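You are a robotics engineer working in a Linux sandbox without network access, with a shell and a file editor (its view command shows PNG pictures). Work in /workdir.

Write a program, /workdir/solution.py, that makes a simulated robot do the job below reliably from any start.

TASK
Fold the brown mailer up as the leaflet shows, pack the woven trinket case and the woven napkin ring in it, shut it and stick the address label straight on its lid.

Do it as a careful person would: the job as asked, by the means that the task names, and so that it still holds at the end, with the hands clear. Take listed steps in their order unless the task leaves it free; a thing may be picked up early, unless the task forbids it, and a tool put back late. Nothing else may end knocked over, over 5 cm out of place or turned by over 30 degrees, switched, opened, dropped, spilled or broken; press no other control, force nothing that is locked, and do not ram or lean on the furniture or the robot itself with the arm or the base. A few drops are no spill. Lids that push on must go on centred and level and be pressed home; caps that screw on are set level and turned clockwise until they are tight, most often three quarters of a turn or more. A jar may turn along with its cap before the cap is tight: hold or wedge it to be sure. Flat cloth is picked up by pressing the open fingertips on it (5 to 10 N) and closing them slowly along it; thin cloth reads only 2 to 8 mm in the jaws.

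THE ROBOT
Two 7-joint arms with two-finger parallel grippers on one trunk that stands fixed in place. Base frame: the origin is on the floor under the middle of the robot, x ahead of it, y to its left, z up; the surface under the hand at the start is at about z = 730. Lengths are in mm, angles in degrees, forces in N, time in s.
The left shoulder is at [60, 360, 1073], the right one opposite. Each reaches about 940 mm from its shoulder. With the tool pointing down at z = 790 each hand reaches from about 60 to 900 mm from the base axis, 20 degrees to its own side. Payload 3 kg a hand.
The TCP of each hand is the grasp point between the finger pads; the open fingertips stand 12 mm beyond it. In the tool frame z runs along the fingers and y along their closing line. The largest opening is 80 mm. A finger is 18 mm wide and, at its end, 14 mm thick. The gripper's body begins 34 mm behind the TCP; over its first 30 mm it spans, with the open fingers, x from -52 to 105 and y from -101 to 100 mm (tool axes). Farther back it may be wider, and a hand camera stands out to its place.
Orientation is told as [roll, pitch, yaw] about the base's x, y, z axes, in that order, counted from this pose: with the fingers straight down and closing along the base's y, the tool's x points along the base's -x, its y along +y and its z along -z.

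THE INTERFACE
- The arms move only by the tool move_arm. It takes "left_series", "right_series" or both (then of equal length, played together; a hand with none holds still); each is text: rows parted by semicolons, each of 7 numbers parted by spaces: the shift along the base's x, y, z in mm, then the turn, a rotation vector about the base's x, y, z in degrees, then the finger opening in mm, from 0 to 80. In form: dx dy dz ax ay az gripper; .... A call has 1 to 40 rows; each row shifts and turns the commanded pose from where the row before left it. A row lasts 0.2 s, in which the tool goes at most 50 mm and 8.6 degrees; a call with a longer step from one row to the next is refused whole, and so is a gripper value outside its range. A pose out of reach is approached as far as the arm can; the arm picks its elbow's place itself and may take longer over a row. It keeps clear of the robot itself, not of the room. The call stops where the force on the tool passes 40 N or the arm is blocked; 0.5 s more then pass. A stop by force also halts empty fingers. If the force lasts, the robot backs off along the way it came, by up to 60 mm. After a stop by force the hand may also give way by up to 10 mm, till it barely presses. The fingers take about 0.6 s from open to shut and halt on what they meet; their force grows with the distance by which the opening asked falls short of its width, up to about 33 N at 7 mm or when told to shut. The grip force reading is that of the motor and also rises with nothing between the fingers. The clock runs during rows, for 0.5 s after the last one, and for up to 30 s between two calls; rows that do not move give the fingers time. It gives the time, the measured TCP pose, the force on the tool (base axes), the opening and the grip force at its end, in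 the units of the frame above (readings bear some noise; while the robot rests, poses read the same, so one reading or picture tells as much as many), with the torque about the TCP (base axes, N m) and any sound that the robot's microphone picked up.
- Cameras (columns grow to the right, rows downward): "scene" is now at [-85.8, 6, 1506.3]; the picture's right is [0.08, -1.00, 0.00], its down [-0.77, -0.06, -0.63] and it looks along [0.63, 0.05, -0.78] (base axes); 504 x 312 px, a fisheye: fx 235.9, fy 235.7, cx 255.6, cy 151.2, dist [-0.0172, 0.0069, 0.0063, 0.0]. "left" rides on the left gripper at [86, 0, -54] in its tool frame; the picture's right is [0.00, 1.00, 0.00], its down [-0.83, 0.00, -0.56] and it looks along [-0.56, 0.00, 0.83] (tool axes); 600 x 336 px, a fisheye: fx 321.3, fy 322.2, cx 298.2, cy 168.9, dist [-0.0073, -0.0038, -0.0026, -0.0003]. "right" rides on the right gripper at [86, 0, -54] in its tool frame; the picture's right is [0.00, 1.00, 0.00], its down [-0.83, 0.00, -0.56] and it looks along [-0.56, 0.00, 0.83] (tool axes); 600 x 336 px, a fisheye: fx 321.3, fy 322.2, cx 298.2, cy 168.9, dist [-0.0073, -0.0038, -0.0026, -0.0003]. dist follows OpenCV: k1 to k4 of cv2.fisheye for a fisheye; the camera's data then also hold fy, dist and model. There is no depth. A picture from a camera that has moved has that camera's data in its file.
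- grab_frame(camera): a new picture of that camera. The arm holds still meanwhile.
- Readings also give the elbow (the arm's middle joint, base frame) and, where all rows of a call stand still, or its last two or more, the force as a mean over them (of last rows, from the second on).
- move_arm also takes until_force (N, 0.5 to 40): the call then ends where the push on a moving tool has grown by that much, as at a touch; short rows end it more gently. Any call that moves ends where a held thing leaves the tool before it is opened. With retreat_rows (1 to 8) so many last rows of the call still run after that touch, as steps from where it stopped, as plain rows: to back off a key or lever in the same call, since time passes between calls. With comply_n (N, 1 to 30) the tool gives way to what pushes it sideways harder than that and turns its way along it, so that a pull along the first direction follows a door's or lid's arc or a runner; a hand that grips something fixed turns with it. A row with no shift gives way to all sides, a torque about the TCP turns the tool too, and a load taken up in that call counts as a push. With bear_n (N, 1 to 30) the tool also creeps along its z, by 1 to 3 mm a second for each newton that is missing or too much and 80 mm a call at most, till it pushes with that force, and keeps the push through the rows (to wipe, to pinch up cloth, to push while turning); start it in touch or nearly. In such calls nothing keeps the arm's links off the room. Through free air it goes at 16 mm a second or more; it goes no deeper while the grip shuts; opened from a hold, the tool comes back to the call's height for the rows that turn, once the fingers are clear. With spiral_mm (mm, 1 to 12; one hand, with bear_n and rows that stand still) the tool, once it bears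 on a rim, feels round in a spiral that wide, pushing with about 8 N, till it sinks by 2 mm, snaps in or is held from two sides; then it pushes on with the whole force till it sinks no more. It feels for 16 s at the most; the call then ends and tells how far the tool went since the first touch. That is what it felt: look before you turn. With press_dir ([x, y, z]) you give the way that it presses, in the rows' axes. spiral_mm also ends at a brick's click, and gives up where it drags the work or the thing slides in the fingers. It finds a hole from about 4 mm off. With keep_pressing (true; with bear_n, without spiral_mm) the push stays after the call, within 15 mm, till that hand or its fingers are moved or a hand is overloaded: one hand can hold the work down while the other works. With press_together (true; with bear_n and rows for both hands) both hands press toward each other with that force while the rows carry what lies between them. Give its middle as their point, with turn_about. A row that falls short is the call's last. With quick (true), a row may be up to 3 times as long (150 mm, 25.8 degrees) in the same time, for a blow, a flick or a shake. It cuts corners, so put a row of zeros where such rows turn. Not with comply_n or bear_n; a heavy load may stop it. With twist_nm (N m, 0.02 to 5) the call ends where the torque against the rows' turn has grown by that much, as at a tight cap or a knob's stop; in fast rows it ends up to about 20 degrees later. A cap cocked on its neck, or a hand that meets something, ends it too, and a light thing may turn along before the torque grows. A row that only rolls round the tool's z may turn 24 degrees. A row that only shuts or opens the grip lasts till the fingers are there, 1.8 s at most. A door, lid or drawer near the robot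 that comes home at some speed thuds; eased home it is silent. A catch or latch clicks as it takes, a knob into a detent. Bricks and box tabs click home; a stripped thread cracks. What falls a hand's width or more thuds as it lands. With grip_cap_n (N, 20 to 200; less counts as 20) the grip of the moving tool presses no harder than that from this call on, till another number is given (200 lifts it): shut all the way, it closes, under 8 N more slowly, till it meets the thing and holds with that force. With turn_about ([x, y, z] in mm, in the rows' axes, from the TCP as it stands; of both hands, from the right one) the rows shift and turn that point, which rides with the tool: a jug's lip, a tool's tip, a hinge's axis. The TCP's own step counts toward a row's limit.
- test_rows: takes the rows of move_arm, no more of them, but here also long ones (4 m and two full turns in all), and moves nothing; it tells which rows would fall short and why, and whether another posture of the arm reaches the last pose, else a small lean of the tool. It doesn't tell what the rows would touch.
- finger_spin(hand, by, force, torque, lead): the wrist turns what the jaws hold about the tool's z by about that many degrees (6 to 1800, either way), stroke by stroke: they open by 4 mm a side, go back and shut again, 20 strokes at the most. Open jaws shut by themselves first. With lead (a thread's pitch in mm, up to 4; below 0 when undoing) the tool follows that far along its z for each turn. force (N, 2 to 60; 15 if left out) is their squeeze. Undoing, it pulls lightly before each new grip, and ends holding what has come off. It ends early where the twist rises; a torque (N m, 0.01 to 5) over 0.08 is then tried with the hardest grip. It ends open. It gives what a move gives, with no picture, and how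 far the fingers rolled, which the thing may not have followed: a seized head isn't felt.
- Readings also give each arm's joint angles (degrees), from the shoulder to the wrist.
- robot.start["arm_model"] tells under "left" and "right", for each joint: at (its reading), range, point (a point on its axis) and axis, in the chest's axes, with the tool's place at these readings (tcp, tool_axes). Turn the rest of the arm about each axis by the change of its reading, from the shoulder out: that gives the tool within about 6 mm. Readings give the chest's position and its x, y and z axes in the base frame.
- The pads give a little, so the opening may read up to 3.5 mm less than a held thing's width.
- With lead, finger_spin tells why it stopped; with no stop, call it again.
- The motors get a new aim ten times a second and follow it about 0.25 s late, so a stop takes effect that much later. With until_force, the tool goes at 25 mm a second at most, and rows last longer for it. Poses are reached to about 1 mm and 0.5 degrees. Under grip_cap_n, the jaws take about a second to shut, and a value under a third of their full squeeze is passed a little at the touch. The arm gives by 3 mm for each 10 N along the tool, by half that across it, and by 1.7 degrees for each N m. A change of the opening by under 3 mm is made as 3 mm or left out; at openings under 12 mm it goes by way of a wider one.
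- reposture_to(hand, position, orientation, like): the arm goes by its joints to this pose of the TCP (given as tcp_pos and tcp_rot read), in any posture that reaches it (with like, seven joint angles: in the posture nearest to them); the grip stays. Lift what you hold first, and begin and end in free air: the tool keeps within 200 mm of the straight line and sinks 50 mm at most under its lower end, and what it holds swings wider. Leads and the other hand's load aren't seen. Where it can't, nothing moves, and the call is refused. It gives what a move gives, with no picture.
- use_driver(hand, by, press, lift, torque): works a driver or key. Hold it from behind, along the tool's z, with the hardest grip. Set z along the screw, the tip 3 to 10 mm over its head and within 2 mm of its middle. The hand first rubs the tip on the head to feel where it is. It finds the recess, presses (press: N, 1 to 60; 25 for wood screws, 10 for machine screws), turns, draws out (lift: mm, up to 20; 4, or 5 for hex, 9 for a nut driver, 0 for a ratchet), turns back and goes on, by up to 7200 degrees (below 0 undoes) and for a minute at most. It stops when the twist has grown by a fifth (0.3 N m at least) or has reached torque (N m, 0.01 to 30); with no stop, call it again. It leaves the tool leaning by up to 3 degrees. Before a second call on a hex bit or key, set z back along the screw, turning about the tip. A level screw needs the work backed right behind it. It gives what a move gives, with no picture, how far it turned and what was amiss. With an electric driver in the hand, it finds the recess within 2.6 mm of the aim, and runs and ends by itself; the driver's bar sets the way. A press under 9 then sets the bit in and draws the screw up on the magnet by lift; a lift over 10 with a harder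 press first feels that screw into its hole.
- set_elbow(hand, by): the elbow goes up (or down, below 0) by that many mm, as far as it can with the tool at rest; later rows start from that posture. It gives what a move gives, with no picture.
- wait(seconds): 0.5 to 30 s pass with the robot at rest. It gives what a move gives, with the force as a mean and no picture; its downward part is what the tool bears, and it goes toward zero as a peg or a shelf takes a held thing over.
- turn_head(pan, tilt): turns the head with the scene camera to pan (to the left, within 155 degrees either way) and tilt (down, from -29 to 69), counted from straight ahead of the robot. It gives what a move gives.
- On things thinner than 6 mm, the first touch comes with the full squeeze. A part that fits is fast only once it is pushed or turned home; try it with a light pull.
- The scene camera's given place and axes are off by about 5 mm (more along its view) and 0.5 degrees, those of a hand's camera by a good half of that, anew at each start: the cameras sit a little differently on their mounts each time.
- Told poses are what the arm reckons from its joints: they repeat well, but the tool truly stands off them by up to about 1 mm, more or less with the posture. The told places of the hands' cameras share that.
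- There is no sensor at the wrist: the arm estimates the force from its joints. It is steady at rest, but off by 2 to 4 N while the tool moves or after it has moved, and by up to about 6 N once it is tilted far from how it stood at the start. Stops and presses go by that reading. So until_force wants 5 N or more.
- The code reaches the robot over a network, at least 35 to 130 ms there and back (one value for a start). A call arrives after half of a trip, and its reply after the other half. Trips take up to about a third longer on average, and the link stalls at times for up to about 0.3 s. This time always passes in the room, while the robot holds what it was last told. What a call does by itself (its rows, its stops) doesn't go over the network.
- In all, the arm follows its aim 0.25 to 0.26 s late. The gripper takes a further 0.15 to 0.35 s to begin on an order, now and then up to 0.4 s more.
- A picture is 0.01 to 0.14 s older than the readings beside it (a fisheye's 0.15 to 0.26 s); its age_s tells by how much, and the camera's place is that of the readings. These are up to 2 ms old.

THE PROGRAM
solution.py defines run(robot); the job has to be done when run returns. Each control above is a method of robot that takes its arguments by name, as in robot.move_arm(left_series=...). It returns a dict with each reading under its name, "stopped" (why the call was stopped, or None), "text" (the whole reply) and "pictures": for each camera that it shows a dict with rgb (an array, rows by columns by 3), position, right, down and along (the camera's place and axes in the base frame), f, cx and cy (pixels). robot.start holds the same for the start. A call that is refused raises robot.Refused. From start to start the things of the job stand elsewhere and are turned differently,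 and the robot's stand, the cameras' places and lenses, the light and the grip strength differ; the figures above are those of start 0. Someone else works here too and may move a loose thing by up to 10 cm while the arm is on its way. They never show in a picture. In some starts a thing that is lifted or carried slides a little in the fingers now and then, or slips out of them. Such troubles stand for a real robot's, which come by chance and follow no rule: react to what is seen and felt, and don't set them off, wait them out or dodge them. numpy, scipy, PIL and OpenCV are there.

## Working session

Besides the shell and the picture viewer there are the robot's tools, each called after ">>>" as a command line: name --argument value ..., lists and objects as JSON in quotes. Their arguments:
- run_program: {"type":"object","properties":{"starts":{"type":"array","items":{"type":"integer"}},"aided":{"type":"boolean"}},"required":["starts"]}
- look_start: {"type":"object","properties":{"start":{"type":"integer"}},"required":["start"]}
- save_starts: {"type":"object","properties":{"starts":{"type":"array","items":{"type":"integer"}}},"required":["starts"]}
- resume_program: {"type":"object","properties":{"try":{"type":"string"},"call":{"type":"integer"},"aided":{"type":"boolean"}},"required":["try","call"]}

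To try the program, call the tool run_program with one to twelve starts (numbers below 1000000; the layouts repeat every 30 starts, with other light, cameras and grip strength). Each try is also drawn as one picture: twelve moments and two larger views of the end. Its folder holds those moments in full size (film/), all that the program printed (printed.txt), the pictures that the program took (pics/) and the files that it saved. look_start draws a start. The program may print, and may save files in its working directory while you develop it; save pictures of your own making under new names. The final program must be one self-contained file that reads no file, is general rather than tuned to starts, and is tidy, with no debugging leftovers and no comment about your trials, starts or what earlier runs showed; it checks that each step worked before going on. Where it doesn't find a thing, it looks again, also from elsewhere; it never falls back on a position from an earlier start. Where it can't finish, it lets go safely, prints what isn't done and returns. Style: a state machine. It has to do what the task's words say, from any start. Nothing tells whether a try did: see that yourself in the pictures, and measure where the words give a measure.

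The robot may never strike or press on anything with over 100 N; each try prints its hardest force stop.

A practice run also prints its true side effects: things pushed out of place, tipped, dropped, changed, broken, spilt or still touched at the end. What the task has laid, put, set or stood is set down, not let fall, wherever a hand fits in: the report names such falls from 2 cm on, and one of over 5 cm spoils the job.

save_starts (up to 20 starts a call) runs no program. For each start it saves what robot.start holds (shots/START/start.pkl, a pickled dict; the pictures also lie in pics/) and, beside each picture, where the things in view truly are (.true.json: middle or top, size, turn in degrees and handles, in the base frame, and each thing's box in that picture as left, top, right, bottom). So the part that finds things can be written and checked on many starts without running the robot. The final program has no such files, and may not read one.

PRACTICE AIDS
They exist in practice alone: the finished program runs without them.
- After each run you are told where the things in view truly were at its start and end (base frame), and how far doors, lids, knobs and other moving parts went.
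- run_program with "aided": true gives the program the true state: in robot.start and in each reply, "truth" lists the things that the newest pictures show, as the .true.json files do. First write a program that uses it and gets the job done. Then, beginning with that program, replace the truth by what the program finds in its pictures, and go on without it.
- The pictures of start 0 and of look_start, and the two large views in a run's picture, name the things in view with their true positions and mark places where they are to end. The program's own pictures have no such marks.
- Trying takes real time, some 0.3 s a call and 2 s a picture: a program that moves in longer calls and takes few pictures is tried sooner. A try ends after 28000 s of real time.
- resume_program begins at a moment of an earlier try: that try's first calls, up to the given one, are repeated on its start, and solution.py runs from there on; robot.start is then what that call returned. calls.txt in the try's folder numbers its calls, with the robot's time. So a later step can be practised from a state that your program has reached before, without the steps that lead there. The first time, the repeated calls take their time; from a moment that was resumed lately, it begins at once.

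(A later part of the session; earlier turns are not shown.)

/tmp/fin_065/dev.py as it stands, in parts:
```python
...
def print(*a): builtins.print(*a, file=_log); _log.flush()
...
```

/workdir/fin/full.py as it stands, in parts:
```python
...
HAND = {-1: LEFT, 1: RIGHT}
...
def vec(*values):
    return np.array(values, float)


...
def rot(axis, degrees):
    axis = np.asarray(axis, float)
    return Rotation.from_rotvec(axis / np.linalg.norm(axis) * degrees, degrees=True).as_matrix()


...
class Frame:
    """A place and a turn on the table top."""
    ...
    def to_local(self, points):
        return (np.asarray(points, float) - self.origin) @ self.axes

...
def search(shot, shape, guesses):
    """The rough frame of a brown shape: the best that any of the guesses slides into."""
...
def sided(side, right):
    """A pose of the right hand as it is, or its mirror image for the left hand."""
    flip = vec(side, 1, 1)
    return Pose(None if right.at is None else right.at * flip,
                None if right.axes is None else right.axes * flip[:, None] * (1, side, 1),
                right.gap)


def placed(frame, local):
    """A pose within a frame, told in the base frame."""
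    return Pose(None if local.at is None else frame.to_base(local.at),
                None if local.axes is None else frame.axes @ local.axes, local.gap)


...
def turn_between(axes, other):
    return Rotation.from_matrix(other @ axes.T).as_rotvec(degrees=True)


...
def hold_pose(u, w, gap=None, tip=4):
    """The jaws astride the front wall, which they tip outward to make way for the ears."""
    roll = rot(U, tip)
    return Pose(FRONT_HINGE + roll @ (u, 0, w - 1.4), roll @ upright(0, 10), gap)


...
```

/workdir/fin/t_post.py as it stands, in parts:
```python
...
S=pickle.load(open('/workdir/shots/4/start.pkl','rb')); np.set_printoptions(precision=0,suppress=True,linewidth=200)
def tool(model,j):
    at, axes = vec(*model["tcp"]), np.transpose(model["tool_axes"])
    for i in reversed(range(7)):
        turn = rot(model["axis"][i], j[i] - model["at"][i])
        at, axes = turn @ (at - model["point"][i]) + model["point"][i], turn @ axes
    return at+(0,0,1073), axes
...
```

View /workdir/pics/a.png

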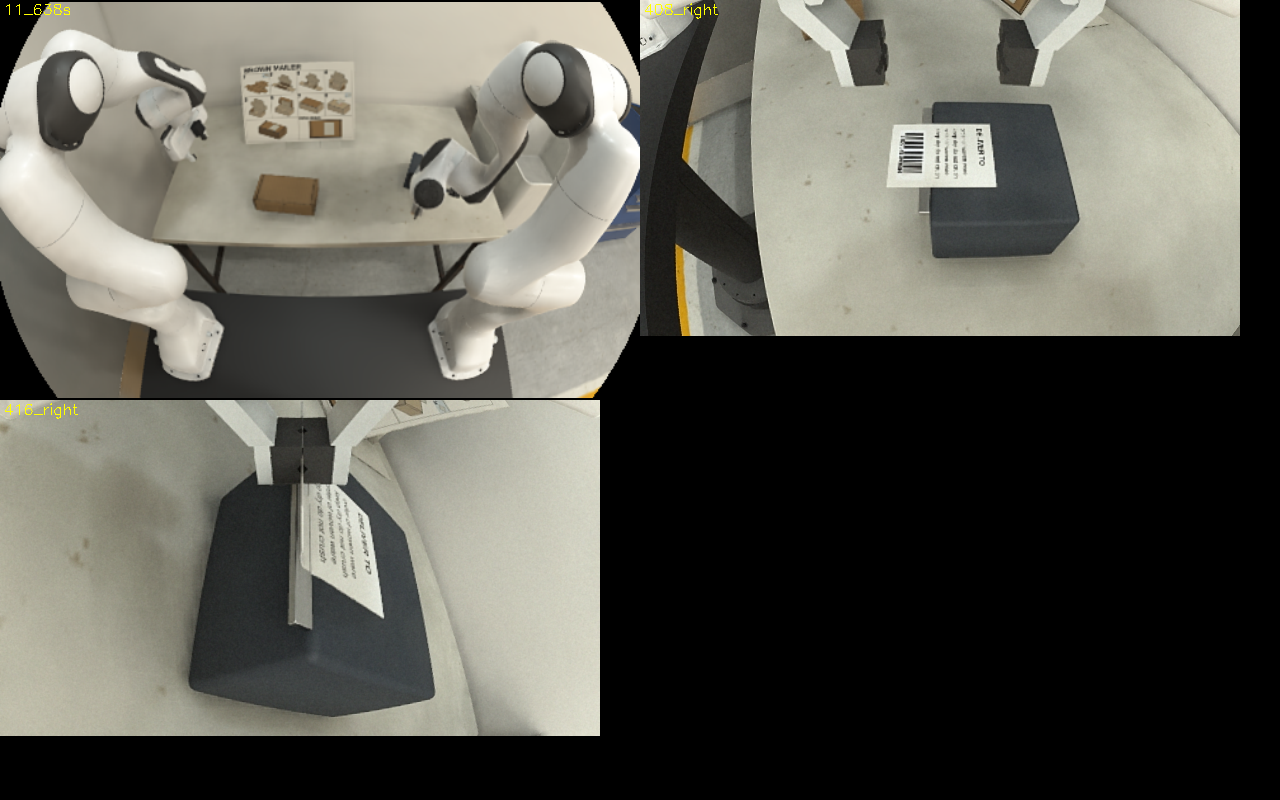

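```bash
cd /workdir; sed -n '/^== raise_walls/,$p' runs/084_start32/log.txt | cut -c1-250 | grep -v "^END\|^TROUB" | tail -32; echo; sed -n '/^== right_wall/,$p' runs/084_start33/log.txt | cut -c1-270 | grep -v "^END\|^TROUB"
```

```text
85 t132 raise_wal l[-66,-52,30] g2.7 F[-1,-1,1] | mailer[321,-3,733,-90,1]  J[[55,19,-7,164,-25,-14,-17]]
86 t136 raise_wal l[-66,-53,31] g2.7 F[-1,0,1] | mailer[421,151,733,-90,1]  J[[9,19,-4,161,-65,-12,-20]]
87 t137 untwist l[-66,-53,32] g2.7 F[1,0,1] |   J[[8,19,-1,162,-58,-12,-26]]
88 t138 untwist l[-66,-54,32] g2.7 F[-1,-1,2] |   J[[5,18,2,164,-50,-11,-33]]
89 t138 untwist l[-66,-54,31] g2.7 F[-1,0,2] |   J[[3,18,6,165,-42,-11,-40]]
90 t140 untwist l[-66,-53,31] g2.7 F[-1,1,1] |   J[[-1,18,13,167,-26,-11,-54]]
91 t141 untwist l[-66,-53,31] g2.7 F[-1,2,1] |   J[[-1,18,13,167,-26,-11,-53]]
92 t142 untwist l[-66,-54,31] g2.7 F[-1,1,1] |   J[[-1,18,13,167,-26,-11,-53]]
93 t143 untwist l[-66,-54,31] g2.7 F[1,0,2] |   J[[-10,18,29,168,3,-11,-76]]
94 t144 untwist l[-66,-54,31] g2.7 F[1,1,2] |   J[[-10,18,29,168,3,-11,-76]]
95 t146 untwist l[-66,-54,31] g2.7 F[0,0,2] | back=72  J[[-14,20,38,167,23,-11,-91]]
96 t147 untwist l[-66,-53,31] g2.7 F[0,-1,2] |   J[[-17,22,46,165,44,-12,-109]]
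97 t148 untwist l[-66,-53,31] g2.7 F[0,0,1] |   J[[-17,22,46,165,44,-12,-109]]
98 t149 untwist l[-66,-53,31] g2.7 F[0,-2,2] |   J[[-18,23,49,162,59,-12,-122]]
99 t150 untwist l[-66,-53,31] g2.7 F[1,2,4] |   J[[-19,24,51,160,69,-13,-132]]
100 t150 raise_wal l[-66,-53,29] g2.7 F[0,-4,20] |   J[[-20,26,51,160,68,-14,-131]]
== right_ears call 100 t150 cpu6 [ -20   26   51  160   68  -14 -131] [  -1  -35   18  174   39   42 -106]
101 t152 locate_he r[200,-9,180] g79.9 F[3,-1,-2] |   J[[-13,5,56,139,-14,45,-37]]
   fit 103 R1 ['right'] q0.71 [419.9 152.6 -90.1] moved [-2.6 -0.1 -0.1] err [-1.6 -1.1 -0.1]
104 t156 untwist r[203,-10,180] g79.9 F[0,-3,-2] |   J[[38,3,5,139,-9,45,-40]]
105 test right hand would fall short: row 10, 23, 24, 25, 26, 27, 28, 29, 30, 31, 32 (row 10: the arm would meet the other arm; short by 29.0 mm and 3.0 degrees; another posture of the arm reaches the last pose)
106 t157 untwist r[203,-10,180] g79.9 F[0,0,-1] |   J[[55,3,-11,139,-8,44,-41]]
107 test right hand would fall short: row 10, 23, 24, 25, 26, 27, 28, 29, 30, 31, 32 (row 10: the arm would meet the other arm; short by 29.0 mm and 3.0 degrees; another posture of the arm reaches the last pose)
108 t159 untwist r[203,-10,180] g79.9 F[0,-1,0] |   J[[36,3,7,139,-9,44,-40]]
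109 test right hand would fall short: row 10, 23, 24, 25, 26, 27, 28, 29, 30, 31, 32 (row 10: the arm would meet the other arm; short by 37.0 mm and 4.0 degrees; another posture of the arm reaches the last pose)
110 t161 untwist r[203,-10,180] g79.9 F[0,-1,-2] |   J[[70,3,-26,139,-7,44,-42]]
111 test right hand would fall short: row 10, 23, 24, 25, 26, 27, 28, 29, 30, 31, 32 (row 10: the arm would meet the other arm; short by 37.0 mm and 4.0 degrees; another posture of the arm reaches the last pose)
112 t163 untwist r[203,-9,180] g79.9 F[1,-3,2] |   J[[55,3,-11,139,-8,44,-41]]
113 test right hand would fall short: row 10, 23, 24, 25, 26, 27, 28, 29, 30, 31, 32 (row 10: the arm would meet the other arm; short by 37.0 mm and 4.0 degrees; another posture of the arm reaches the last pose)
114 t163 fold_ears l[-64,-52,28] g2.7 F[-2,0,3] |   J[[-20,26,52,160,68,-15,-131]]
115 t164 fold_ears r[203,-10,180] g71.7 F[1,-2,-2] |  !! stopped in row 1 (left hand): the force on the tool passed its limit at 40 N (the readings are from after the stop); the commanded pose is now the measured one  J[[54,3,-11,139,-8,44,-41]]
116 t165 fold_ears l[-63,-52,32] g2.7 F[-1,-1,3] |   J[[-20,25,52,160,68,-14,-131]]

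== right_wall call 180 t326 cpu5 [ 36  13 -19 147  12  21   7] [ 36  36  11 124 -11  11 -35]
181 t329 hold_fron l[-148,-63,149] g40.0 F[2,0,-2] |   J[[26,-10,-19,163,18,22,-99]]
182 t331 untwist l[-147,-62,148] g40.0 F[1,0,0] |   J[[-10,-9,20,162,31,24,-109]]
183 test every row is in reach
184 t332 hold_fron l[-77,-57,83] g40.0 F[0,0,-1] |   J[[-2,8,24,158,32,9,-102]]
185 t334 hold_fron l[-68,-53,26] g40.0 F[0,0,0] |   J[[-3,22,25,154,33,-1,-104]]
186 t335 hold_fron l[-68,-54,28] g2.7 F[2,0,0] |   J[[-3,22,25,154,33,-1,-104]]
187 t336 hold_fron l[-68,-53,28] g2.7 F[2,-5,11] |   J[[-3,22,25,154,33,-1,-104]]
188 t337 let_go r[63,-53,25] g39.7 F[2,-1,0] |   J[[36,36,11,124,-11,11,-35]]
189 t338 let_go r[75,-54,94] g39.7 F[0,-1,0] |   J[[31,25,16,128,-8,18,-37]]
190 t340 locate_he r[200,-9,180] g79.5 F[0,-2,0] |   J[[26,11,12,127,-12,47,-44]]
   fit 192 R1 ['right'] q0.92 [497.9 154.3 -90.5] moved [-4.2  1.2 -0.2] err [-1.3 -0.1 -0.5]
193 t342 untwist r[204,-11,180] g79.5 F[0,-1,1] |   J[[38,11,0,128,-9,47,-46]]
194 test every row is in reach
195 t344 wedge_und r[258,-15,86] g0.0 F[-2,0,0] |   J[[9,18,21,141,57,18,-115]]
196 t345 wedge_und l[-68,-54,31] g2.6 F[3,-1,7] r[238,-15,8] g0.0 F[0,-1,2] | mailer[498,155,746,-90,9]  J[[-30,28,46,155,33,-4,-112],[9,33,24,133,66,10,-126]]
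197 t347 wedge_und r[212,-15,8] g0.0 F[1,-1,0] |   J[[12,34,24,131,64,9,-122]]
198 t349 wedge_und l[-64,-54,28] g2.6 F[-1,-1,7] | mailer[498,154,732,-90,1] Rinner=4 Router=8 Rtop=5  J[[-2,22,24,154,32,-2,-103]]
199 t353 fold_side r[109,-15,92] g0.0 F[3,0,0] | Rinner=10 Router=74 Rtop=20  J[[28,26,16,127,48,15,-92]]
200 t354 fold_side r[228,-15,116] g0.0 F[-2,-1,0] | Rinner=4 Rtop=10  J[[15,14,18,140,54,21,-107]]
201 t358 fold_side r[231,-9,50] g49.4 F[5,-1,2] | Rinner=8 Router=30 Rtop=16  J[[52,26,-16,133,18,23,21]]
202 t361 fold_side r[140,-10,95] g49.8 F[2,0,0] | Router=73 Rtop=26  J[[58,26,-17,123,13,33,32]]
203 t363 fold_side r[99,-9,93] g49.6 F[1,0,1] | RbackEar=90 Rinner=12 Router=90 Rtop=36  J[[61,30,-17,117,14,35,35]]
204 t365 fold_side r[87,-9,64] g69.4 F[2,1,3] | Rtop=73  J[[46,33,-1,115,0,32,45]]
205 t365 fold_side r[87,-10,64] g69.6 F[0,0,2] |  !! stopped in row 1 (left hand): the arm was blocked (arm near the other arm); the commanded pose is now the measured one  J[[46,33,-1,115,1,32,45]]
```

```bash
cd /workdir/fin; cat t_post.py | head -40; cd ..; for f in runs/07[05]*/log.txt runs/084*/log.txt; do echo $f $(grep -E "^== (right_ears|left_ears|left_wall|right_wall|pack)" $f | head -5 | awk '{$1="";$3="";$4="";$5="";$6="";print}' | sed 's/  */ /g' | tr '\n' ' ' | cut -c1-400) $(grep -m1 "fit.*R1" $f | sed 's/.*q\(....\) \(\[[^]]*\]\).*/\2/') $(grep -c "other arm" $f); done
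```

```text
import pickle,sys
exec(''.join(open(f'/workdir/fin/p{k}.py').read() for k in (1,3,4)))
S=pickle.load(open('/workdir/shots/4/start.pkl','rb')); np.set_printoptions(precision=0,suppress=True,linewidth=200)
def tool(model,j):
    at, axes = vec(*model["tcp"]), np.transpose(model["tool_axes"])
    for i in reversed(range(7)):
        turn = rot(model["axis"][i], j[i] - model["at"][i])
        at, axes = turn @ (at - model["point"][i]) + model["point"][i], turn @ axes
    return at+(0,0,1073), axes
def ik(side,p,q,tw):
    m=S['arm_model'][HAND[side]]
    def miss(j):
        at,ax=tool(m,j); return [*(at-p.at),*5*turn_between(ax,p.axes),j[2]-tw]
    r=optimize.least_squares(miss,q); return r.x,r.cost
M={'bear':fold_back_ear(),'fear':fold_front_ear(),'straight':straighten_back_wall(),'flap':[Leg([wedge_pose(250,90),wedge_pose(230,12)])]+raise_flap(),'roll':roll_flap_over(),'wing':fold_wing()+leave_wing(),'sq':square_wing(),'tuck':fold_tuck()+lower_lid(),'hold':take_front_wall(39,40,4)}
if __name__=='__main__':
  for x,y in eval(sys.argv[1]):
    f=Frame(x,y,-90); print('work',x,y)
    for name,legs in M.items():
      row=[]
      for tw in eval(sys.argv[2]):
        q=vec(10,10,tw,135,0,40,-60); Q=[]
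        cur=placed(f,OVER_FLAP)
        for l in legs:
            for p in in_rows(cur,Leg([placed(f,a) for a in l.poses],60,15)):
                q,c=ik(1,p,q,tw); Q.append(q); cur=p
        Q=np.array(Q); row.append('tw%d J2 %d..%d J4 %d J5 %d..%d J6 %d..%d J7 %d..%d'%(tw,Q[:,1].min(),Q[:,1].max(),Q[:,3].max(),Q[:,4].min(),Q[:,4].max(),Q[:,5].min(),Q[:,5].max(),Q[:,6].min(),Q[:,6].max()))
      print('%-8s'%name,' | '.join(row))
runs/070_start13/log.txt right_ears [ 24 23 13 151 -11 -4 -44] [ -3 -13 20 156 33 36 -101] left_ears [ 24 24 13 151 -11 -4 -44] [ 17 -8 8 152 -9 40 -58] left_wall [ 12 1 7 131 2 53 -72] [ 26 24 16 151 19 -4 -69] right_wall [ 32 14 4 145 -3 22 39] [ 27 24 16 152 19 -5 -69] pack [ 22 9 20 156 15 6 -64] [ -19 -10 9 138 2 52 -101] [442.2 -0.8 -89.8] 0
runs/070_start18/log.txt right_ears [ 63 25 -39 149 84 22 -144] [ 5 -21 20 164 37 36 -96] left_ears [ 62 25 -38 149 85 22 -145] [ 8 18 35 120 -21 52 -34] [496. 195.5 -89.8] 2
runs/070_start22/log.txt right_ears [ 30 16 -8 157 93 10 -159] [ 11 -19 13 163 34 34 -94] left_ears [ 30 16 -8 157 92 10 -159] [ 38 12 9 126 -10 49 -36] left_wall [-45 -4 38 136 3 52 -99] [ 49 37 8 120 -10 13 -27] right_wall [ 18 2 -10 162 0 16 8] [ 48 37 8 120 -10 13 -27] pack [ -32 -4 48 167 53 15 -125] [ -18 -10 8 138 2 52 -101] [436.1 221.9 -89.7] 2
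runs/070_start24/log.txt right_ears [ -3 34 24 132 -28 11 -47] [ -4 10 18 130 19 38 -90] left_ears [ -3 34 24 132 -28 11 -47] [ 34 15 -11 122 -6 46 -63] left_wall [ 18 22 -8 102 4 61 -82] [ 21 36 13 124 -3 12 -57] right_wall [ 46 27 -22 123 16 33 12] [ 20 36 13 124 -3 13 -57] pack [ 8 20 17 136 7 17 -74] [ -19 -10 9 138 2 52 -102] [590.5 45.8 -89.5] 0
runs/075_start0/log.txt right_ears [ 23 24 14 150 -9 -3 -46] [ -4 -15 17 158 32 37 -104] left_ears [ 23 24 13 150 -9 -3 -46] [ 19 -6 5 149 -10 40 -58] left_wall [ 15 2 4 130 2 53 -71] [ 26 24 14 149 12 -2 -66] right_wall [ 36 14 -1 143 0 22 36] [ 25 24 15 149 12 -3 -66] pack [ 20 9 20 154 15 8 -65] [ -18 -10 8 138 2 52 -102] [455.2 -0.3 -89.5] 0
runs/075_start10/log.txt right_ears [ 8 21 19 152 53 1 -119] [ 2 -34 16 174 37 41 -103] left_ears [ 7 21 19 152 53 0 -118] [-14 18 52 126 -27 51 -34] left_wall [ 8 5 -6 127 1 54 -88] [ 37 35 10 125 -10 10 -36] right_wall [ 32 12 -15 149 8 20 10] [ 36 35 11 125 -10 11 -37] pack [ -6 5 27 159 31 11 -100] [ -18 -10 8 138 2 52 -101] [495.3 149.1 -89.8] 0
runs/075_start17/log.txt right_ears [ 24 19 8 152 79 4 -138] [ 4 -21 18 164 36 36 -99] left_ears [ 23 19 8 151 80 4 -139] [-18 14 58 131 -25 49 -33] left_wall [ 1 0 2 133 0 52 -87] [ 39 33 10 129 -10 8 -34] right_wall [ 25 8 -7 154 2 18 17] [ 38 33 10 129 -10 8 -35] pack [ -8 3 32 162 40 10 -104] [ -18 -10 8 138 2 52 -101] [466.6 148.2 -89.6] 6
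runs/075_start2/log.txt right_ears [ -1 20 19 153 56 2 -130] [ 2 -32 18 172 38 41 -104] left_ears [ -1 20 19 153 56 2 -129] [ 3 22 42 118 -25 54 -30] left_wall [ 0 5 -4 127 0 53 -94] [ 39 40 12 115 -14 16 -30] right_wall [ 25 10 -15 150 8 20 3] [ 39 40 12 115 -14 16 -30] pack [ -13 4 26 160 35 13 -111] [ -19 -10 9 138 2 52 -101] [495. 211.1 -90. ] 0
runs/075_start23/log.txt right_ears [ -1 20 20 153 57 2 -131] [ 10 -20 15 164 35 34 -95] left_ears [ -1 20 19 153 57 2 -130] [ 4 22 41 118 -25 54 -30] left_wall [ -4 6 0 125 0 54 -95] [ 40 40 12 114 -14 16 -29] right_wall [ 22 11 -12 150 7 20 2] [ 40 40 12 114 -14 16 -29] pack [ -13 4 26 159 34 13 -111] [ -18 -10 8 138 2 52 -101] [494.8 210.8 -90.4] 1
runs/075_start29/log.txt right_ears [ -2 20 20 154 55 2 -129] [ 5 -32 18 172 39 40 -101] left_ears [ -3 20 20 154 55 2 -129] [ 2 23 43 117 -26 55 -30] left_wall [ -7 5 3 126 0 54 -94] [ 40 41 12 114 -14 16 -30] right_wall [ 18 10 -9 151 4 19 6] [ 39 40 12 114 -14 16 -30] pack [ -10 3 22 160 34 14 -111] [ -18 -10 8 138 2 52 -102] [495.3 214.9 -89.4] 1
runs/084_start31/log.txt right_ears [ 12 22 17 150 36 1 -100] [ 2 -12 19 156 32 34 -96] left_ears [ 12 22 17 150 36 0 -99] [-19 13 52 131 -23 48 -40] left_wall [ 14 7 -7 123 2 55 -85] [ 33 32 10 130 -6 8 -43] right_wall [ 40 15 -18 144 12 22 12] [ 34 32 10 130 -3 8 -46] pack [ 5 8 20 154 25 11 -90] [ -19 -10 9 138 2 52 -101] [502.9 105.1 -90.2] 0
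runs/084_start32/log.txt right_ears [ -20 26 51 160 68 -14 -131] [ -1 -35 18 174 39 42 -106] [419.9 152.6 -90.1] 5
runs/084_start33/log.txt right_ears [ 10 21 17 151 56 2 -121] [ 2 -34 14 174 35 41 -104] left_ears [ 9 21 17 151 56 1 -121] [-14 19 53 126 -27 52 -33] left_wall [ 12 5 -10 126 1 54 -89] [ 37 36 11 124 -11 11 -35] right_wall [ 36 13 -19 147 12 21 7] [ 36 36 11 124 -11 11 -35] [495.8 155. -90. ] 2
runs/084_start41/log.txt right_ears [ 16 21 18 152 64 0 -122] [ 4 -12 17 156 32 34 -96] left_ears [ 16 21 18 152 64 0 -122] [-29 15 66 133 -27 49 -35] left_wall [ 12 2 -6 130 1 52 -85] [ 37 32 9 132 -7 6 -39] right_wall [ 34 11 -12 150 8 19 15] [ 38 32 9 133 -4 6 -41] pack [ -1 5 28 160 32 9 -95] [ -18 -10 8 138 2 52 -102] [472.5 119.6 -89.4] 2
runs/084_start48/log.txt right_ears [ 2 20 20 152 55 1 -125] [ 14 -21 5 165 29 35 -96] left_ears [ 2 20 20 152 54 1 -124] [ -5 20 47 122 -26 53 -32] left_wall [ 5 5 -6 126 1 54 -92] [ 38 37 11 120 -12 13 -32] right_wall [ 31 12 -17 149 10 20 5] [ 39 37 10 120 -10 13 -34] pack [ -6 5 22 159 33 12 -106] [ -18 -10 8 138 2 52 -101] [495.4 181.6 -90.2] 0
runs/084_start49/log.txt right_ears [ 14 23 16 148 33 1 -96] [ 8 -22 12 165 33 36 -98] left_ears [ 14 23 16 148 33 1 -95] [-16 12 48 131 -22 47 -43] left_wall [ 15 8 -7 122 2 54 -84] [ 31 32 11 132 -5 7 -46] right_wall [ 42 16 -18 141 12 24 13] [ 31 32 11 131 -2 8 -48] pack [ 10 10 16 153 25 11 -88] [ -19 -10 9 138 2 52 -101] [510.3 89.7 -89.9] 0
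```

```bash
cd /workdir/fin; cat > t_hold.py <<'EOF'
exec(open('t_post.py').read().split("M={")[0])
def pts(model,j):
    out=[]
    for k in (3,5):
        at,ax=vec(*model['point'][k]),vec(*model['axis'][k])
        for i in reversed(range(k)):
            turn = rot(model["axis"][i], j[i] - model["at"][i]); at, ax = turn @ (at - model["point"][i]) + model["point"][i], turn @ ax
        out.append((at+(0,0,1073),ax))
    return out
def ik5(side,p,q,j5):
    m=S['arm_model'][HAND[side]]
    def miss(j):
        at,ax=tool(m,j); return [*(at-p.at),*5*turn_between(ax,p.axes),j[4]-j5]
    r=optimize.least_squares(miss,q); return r.x,r.cost
for side in(-1,1):
  for x,y in ((495,150),(420,150),(435,225),(455,0),(577,45)):
    f=Frame(x,y,-90); p=placed(f,sided(side,hold_pose(68,39))); print('side',side,x,y)
    for j5 in (-40,-20,0,30,55,80):
        q,c=ik5(side,p,vec(10,20,15,150,j5,0,-60-j5),j5); (el,_),(wr,ax)=pts(S['arm_model'][HAND[side]],q)
        print('  ',q,'c%.1f'%c,'elbow',f.to_local(el),'wrist',f.to_local(wr),'axis',np.round(f.axes.T@ax*100))
EOF
python3 t_hold.py
```

```text
side -1 495 150
   [-16.  24.  22. 153. -40.  -1. -46.] c0.0 elbow [-233. -234.  600.] wrist [-164. -130.  227.] axis [-70.  71.  -8.]
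   [-11.  23.  22. 155. -20.  -2. -61.] c0.0 elbow [-217. -239.  604.] wrist [-145. -145.  230.] axis [-86.  49. -12.]
   [ -8.  22.  24. 156.  -0.  -3. -77.] c0.0 elbow [-205. -242.  607.] wrist [-123. -154.  233.] axis [-96.  24. -15.]
   [  -3.   22.   25.  154.   30.   -2. -101.] c0.0 elbow [-184. -247.  609.] wrist [ -88. -155.  239.] axis [-97. -17. -18.]
   [   9.   21.   17.  151.   55.    2. -120.] c0.0 elbow [-156. -254.  610.] wrist [ -60. -145.  245.] axis [-85. -49. -18.]
   [  53.   23.  -23.  147.   80.   15. -137.] c0.0 elbow [ -76. -292.  605.] wrist [ -41. -129.  249.] axis [-67. -72. -17.]
side -1 420 150
   [  5.  19.   5. 165. -40. -12. -41.] c0.0 elbow [-189. -181.  615.] wrist [-169. -126.  227.] axis [-65.  76.  -6.]
   [ -2.  19.  16. 167. -20. -12. -58.] c0.0 elbow [-194. -183.  617.] wrist [-150. -142.  229.] axis [-83.  54. -11.]
   [ -8.  19.  27. 168.   0. -11. -74.] c0.0 elbow [-198. -183.  617.] wrist [-128. -152.  232.] axis [-94.  29. -15.]
   [-15.  21.  40. 166.  30. -12. -97.] c0.0 elbow [-202. -179.  615.] wrist [ -93. -156.  238.] axis [-98. -12. -18.]
   [ -17.   24.   48.  162.   55.  -13. -119.] c0.0 elbow [-205. -171.  609.] wrist [ -62. -146.  244.] axis [-86. -47. -19.]
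   [ -25.   32.   57.  156.   80.  -19. -145.] c0.0 elbow [-234. -145.  588.] wrist [ -33. -119.  251.] axis [-56. -81. -16.]
side -1 435 225
   [-21.  19.  15. 166. -40.  -9. -57.] c0.0 elbow [-177. -201.  616.] wrist [-151. -141.  229.] axis [-83.  55. -11.]
   [-24.  19.  23. 168. -20.  -9. -73.] c0.0 elbow [-176. -204.  618.] wrist [-129. -152.  232.] axis [-94.  31. -15.]
   [-28.  19.  32. 168.   0.  -9. -88.] c0.0 elbow [-176. -206.  619.] wrist [-107. -156.  236.] axis [-98.   4. -17.]
   [ -31.   20.   43.  167.   30.   -9. -111.] c0.0 elbow [-174. -203.  618.] wrist [ -72. -150.  242.] axis [-92. -35. -19.]
   [ -30.   22.   47.  163.   55.   -8. -132.] c0.0 elbow [-169. -198.  615.] wrist [ -46. -134.  248.] axis [-73. -66. -18.]
   [ -22.   21.   42.  158.   80.   -6. -154.] c0.0 elbow [-149. -196.  616.] wrist [ -26. -108.  253.] axis [-44. -89. -14.]
side -1 455 0
   [ 15.  26.  15. 147. -40.  -1. -22.] c0.0 elbow [-286. -198.  593.] wrist [-184. -101.  226.] axis [-37.  93.  -0.]
   [ 20.  25.  14. 149. -20.  -2. -38.] c0.0 elbow [-271. -209.  596.] wrist [-172. -122.  227.] axis [-61.  79.  -5.]
   [ 24.  24.  14. 150.   0.  -3. -54.] c0.0 elbow [-260. -218.  599.] wrist [-155. -139.  228.] axis [-80.  59. -10.]
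   [ 30.  24.  14. 148.  30.  -2. -78.] c0.0 elbow [-241. -231.  599.] wrist [-122. -154.  233.] axis [-96.  22. -15.]
   [ 43.  24.   5. 145.  55.   2. -98.] c0.0 elbow [-216. -251.  599.] wrist [ -92. -155.  238.] axis [-98. -12. -18.]
   [  79.   28.  -29.  141.   80.   16. -114.] c0.0 elbow [-158. -317.  587.] wrist [ -69. -149.  243.] axis [-90. -39. -19.]
side -1 577 45
   [-10.  35.  29. 133. -40.  12. -37.] c0.0 elbow [-315. -272.  560.] wrist [-173. -121.  226.] axis [-60.  80.  -5.]
   [  1.  32.  21. 135. -20.   9. -52.] c0.0 elbow [-281. -285.  570.] wrist [-157. -137.  228.] axis [-78.  62.  -9.]
   [ 10.  30.  15. 135.  -0.   8. -67.] c0.0 elbow [-253. -297.  576.] wrist [-137. -149.  231.] axis [-91.  40. -13.]
   [ 27.  29.   4. 134.  30.  10. -90.] c0.0 elbow [-209. -317.  579.] wrist [-104. -156.  236.] axis [-98.   1. -17.]
   [  49.   31.  -16.  131.   55.   17. -107.] c0.0 elbow [-156. -348.  573.] wrist [ -78. -152.  241.] axis [-94. -29. -19.]
   [  81.   44.  -48.  128.   80.   36. -119.] c0.0 elbow [ -68. -415.  530.] wrist [ -61. -145.  244.] axis [-86. -48. -19.]
side 1 495 150
   [ 19.  39.  25. 122. -40.  16. -14.] c0.0 elbow [ 392. -204.  541.] wrist [188. -89. 226.] axis [-25. -97.  -2.]
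   [ 31.  36.  15. 124. -20.  12. -29.] c0.0 elbow [ 363. -231.  552.] wrist [ 180. -110.  226.] axis [-47. -88.   2.]
   [ 42.  35.   7. 125.   0.  11. -43.] c0.0 elbow [ 339. -256.  556.] wrist [ 167. -128.  227.] axis [-68. -73.   7.]
   [ 59.  35.  -7. 123.  30.  13. -66.] c0.0 elbow [ 303. -297.  555.] wrist [ 140. -148.  230.] axis [-90. -42.  13.]
   [ 78.  39. -25. 120.  55.  21. -82.] c0.0 elbow [ 266. -348.  542.] wrist [ 116. -155.  234.] axis [-98. -15.  16.]
   [103.  54. -52. 118.  80.  40. -93.] c0.0 elbow [ 217. -434.  488.] wrist [ 100. -156.  237.] axis [-98.   4.  18.]
side 1 420 150
   [ 30.  33.  19. 131. -40.   9.  -6.] c0.0 elbow [ 368. -167.  565.] wrist [190. -77. 226.] axis [-11. -99.  -5.]
   [ 41.  31.  11. 133. -20.   6. -21.] c0.0 elbow [ 347. -193.  571.] wrist [185. -99. 226.] axis [-36. -93.  -0.]
   [ 49.  30.   5. 134.   0.   5. -37.] c0.0 elbow [ 330. -215.  574.] wrist [ 173. -120.  226.] axis [-59. -81.   5.]
   [ 63.  31.  -4. 133.  30.   7. -60.] c0.0 elbow [ 306. -250.  573.] wrist [ 147. -144.  229.] axis [-85. -51.  11.]
   [ 81.  33. -19. 129.  55.  14. -78.] c0.0 elbow [ 278. -296.  564.] wrist [ 122. -154.  233.] axis [-96. -22.  15.]
   [109.  46. -48. 126.  80.  31. -90.] c0.0 elbow [ 238. -390.  522.] wrist [ 104. -156.  236.] axis [-98.  -1.  17.]
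side 1 435 225
   [ 31.  41.  24. 117. -40.  18.  -5.] c0.0 elbow [ 421. -165.  532.] wrist [190. -75. 227.] axis [ -9. -99.  -5.]
   [ 43.  38.  12. 119. -20.  14. -19.] c0.0 elbow [ 395. -199.  542.] wrist [186. -96. 226.] axis [-32. -95.  -1.]
   [ 54.  37.   4. 120.   0.  13. -33.] c0.0 elbow [ 374. -230.  546.] wrist [ 176. -116.  226.] axis [-54. -84.   4.]
   [ 72.  38. -11. 118.  30.  16. -55.] c0.0 elbow [ 345. -279.  542.] wrist [ 154. -140.  228.] axis [-81. -58.  10.]
   [ 90.  43. -29. 115.  55.  24. -71.] c0.0 elbow [ 316. -337.  525.] wrist [ 132. -151.  231.] axis [-93. -34.  14.]
   [112.  59. -54. 113.  80.  42. -81.] c0.0 elbow [ 286. -423.  466.] wrist [ 118. -155.  234.] axis [-97. -17.  16.]
side 1 455 0
   [ 15.  26.  15. 147. -40.  -1. -22.] c0.0 elbow [ 285. -198.  593.] wrist [ 184. -101.  226.] axis [-37. -93.   0.]
   [ 20.  25.  14. 149. -20.  -2. -38.] c0.0 elbow [ 271. -209.  596.] wrist [ 172. -122.  226.] axis [-61. -79.   5.]
   [ 24.  24.  14. 150.   0.  -3. -54.] c0.0 elbow [ 260. -218.  598.] wrist [ 155. -139.  228.] axis [-80. -59.  10.]
   [ 30.  24.  14. 148.  30.  -2. -78.] c0.0 elbow [ 241. -231.  599.] wrist [ 122. -154.  233.] axis [-96. -22.  15.]
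   [ 43.  24.   5. 145.  55.   2. -98.] c0.0 elbow [ 216. -251.  598.] wrist [  92. -156.  238.] axis [-98.  12.  18.]
   [  79.   28.  -29.  141.   80.   16. -114.] c0.0 elbow [ 158. -316.  587.] wrist [  69. -149.  243.] axis [-90.  39.  19.]
side 1 577 45
   [  1.  40.  29. 124. -40.  16. -29.] c0.0 elbow [ 360. -261.  541.] wrist [ 180. -110.  226.] axis [-48. -88.   2.]
   [ 13.  36.  19. 126. -20.  13. -43.] c0.0 elbow [ 324. -281.  553.] wrist [ 167. -128.  227.] axis [-68. -73.   7.]
   [ 23.  34.  11. 126.   0.  11. -58.] c0.0 elbow [ 294. -299.  559.] wrist [ 150. -142.  229.] axis [-84. -54.  11.]
   [ 41.  34.  -3. 125.  30.  14. -80.] c0.0 elbow [ 248. -331.  560.] wrist [ 119. -155.  234.] axis [-97. -18.  16.]
   [ 62.  37. -23. 122.  55.  22. -97.] c0.0 elbow [ 197. -372.  549.] wrist [  94. -156.  238.] axis [-98.  10.  18.]
   [  89.   52.  -51.  119.   80.   41. -107.] c0.0 elbow [ 126. -447.  497.] wrist [  78. -153.  241.] axis [-94.  29.  19.]
```

```bash
cd /workdir; for f in runs/075*/log.txt runs/084*/log.txt; do echo $f $(python3 - "$f" <<'EOF'
import sys,re
L=open(sys.argv[1]).read().split('\n'); out=[]
for i,l in enumerate(L):
    if l.startswith('== right_ears'): out.append('first '+re.search(r'l\[.*?\] g\S+ F\[.*?\]',L[i-1]).group(0))
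    m=re.match(r'\d+ t\d+ fold_ears ([lr]\[-?\d+,-5\d,[23]\d\]) g2\S+ F\[\S+,\S+,(\S+?)\]',l)
    if m: out.append(m.group(1)[0]+m.group(1).split(',')[2][:-1]+':'+m.group(2))
    if l.startswith('   holder'): out.append('H'+re.findall(r'-?[\d.]+',l)[3])
    m=re.match(r'\d+ t\d+ hold_fron ([lr])\[-?\d+,-5\d,(\d+)\] g2\S+ F\[\S+,\S+,(\S+?)\]',l)
    if m: out.append('take %s%s:%s'%m.groups())
print(*out)
EOF
); done
```

```text
runs/075_start0/log.txt first l[-65,-54,30] g2.9 F[-2,-1,8] l29:18 H16.4 l29:8 take r27:2 take r27:7 r26:18 H15.4 r26:6 take l27:0 take l27:6 take l34:2 take l34:12
runs/075_start10/log.txt first l[-66,-53,28] g2.8 F[-2,-4,5] l28:13 H12. l28:1 take r27:-1 take r27:5 r27:10 H9.4 r27:4 take l27:0 take l27:6 take l83:0 take l34:-2 take l34:-2 take l34:5
runs/075_start17/log.txt first l[-65,-53,29] g2.9 F[-1,-1,7] l29:18 H19.6 l28:7 take r28:-1 take r28:4 r28:13 H11.6 r28:3 take l27:4 take l27:3 take l34:1 take l34:11
runs/075_start2/log.txt first l[-66,-53,28] g2.9 F[-1,0,4] l28:16 H13.8 l28:2 take r28:2 take r28:6 r28:15 H13.3 r28:5 take l27:3 take l27:11
runs/075_start23/log.txt first l[-65,-54,29] g2.6 F[-2,2,7] l29:18 H17.6 l29:9 take r27:-1 take r27:4 r27:12 H11.7 r27:4 take l27:2 take l27:11 take l83:0 take l34:1 take l34:1 take l34:7
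runs/075_start29/log.txt first l[-66,-53,29] g2.7 F[1,-2,5] l29:18 H14.6 l28:6 take r27:0 take r27:6 r27:12 H11. r26:2 take l27:-2 take l27:6 take l82:0 take l34:0 take l34:1 take l34:3
runs/084_start31/log.txt first l[-65,-53,29] g2.7 F[0,-4,7] l29:11 H16.9 l28:4 take r27:1 take r27:5 r27:16 H12.6 r26:5 take l27:2 take l26:4 take l83:2 take l34:2 take l34:1 take l34:9
runs/084_start32/log.txt first l[-66,-53,29] g2.7 F[0,-4,20] l28:3 l32:3
runs/084_start33/log.txt first l[-66,-53,28] g2.7 F[-1,0,1] l28:10 H14. l27:0 take r26:0 take r25:3 r25:9 H9.1 r25:2 take l28:0 take l28:11
runs/084_start41/log.txt first l[-66,-53,29] g2.7 F[0,-3,7] l29:10 H8.6 l27:3 take r27:0 take r26:3 r26:14 H10.4 r25:2 take l27:2 take l27:8 take l82:0 take l34:1 take l33:1 take l33:9 take l83:-1 take l33:1 take l34:0 take l34:8 take l83:0 take l34:0 take l34:0 take l34:6
runs/084_start48/log.txt first l[-66,-53,28] g2.4 F[2,-1,5] l28:11 H9.9 l27:1 take r27:-1 take r27:2 r27:10 H6.9 r26:0 take l27:0 take l27:5 take l83:-2 take l35:-1 take l35:-1 take l34:5
runs/084_start49/log.txt first l[-66,-54,29] g2.6 F[0,0,4] l29:20 H17.8 l28:7 take r27:0 take r27:4 r27:9 H11.3 r26:1 take l27:2 take l27:11 take l83:0 take l34:0 take l34:-1 take l34:3
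```

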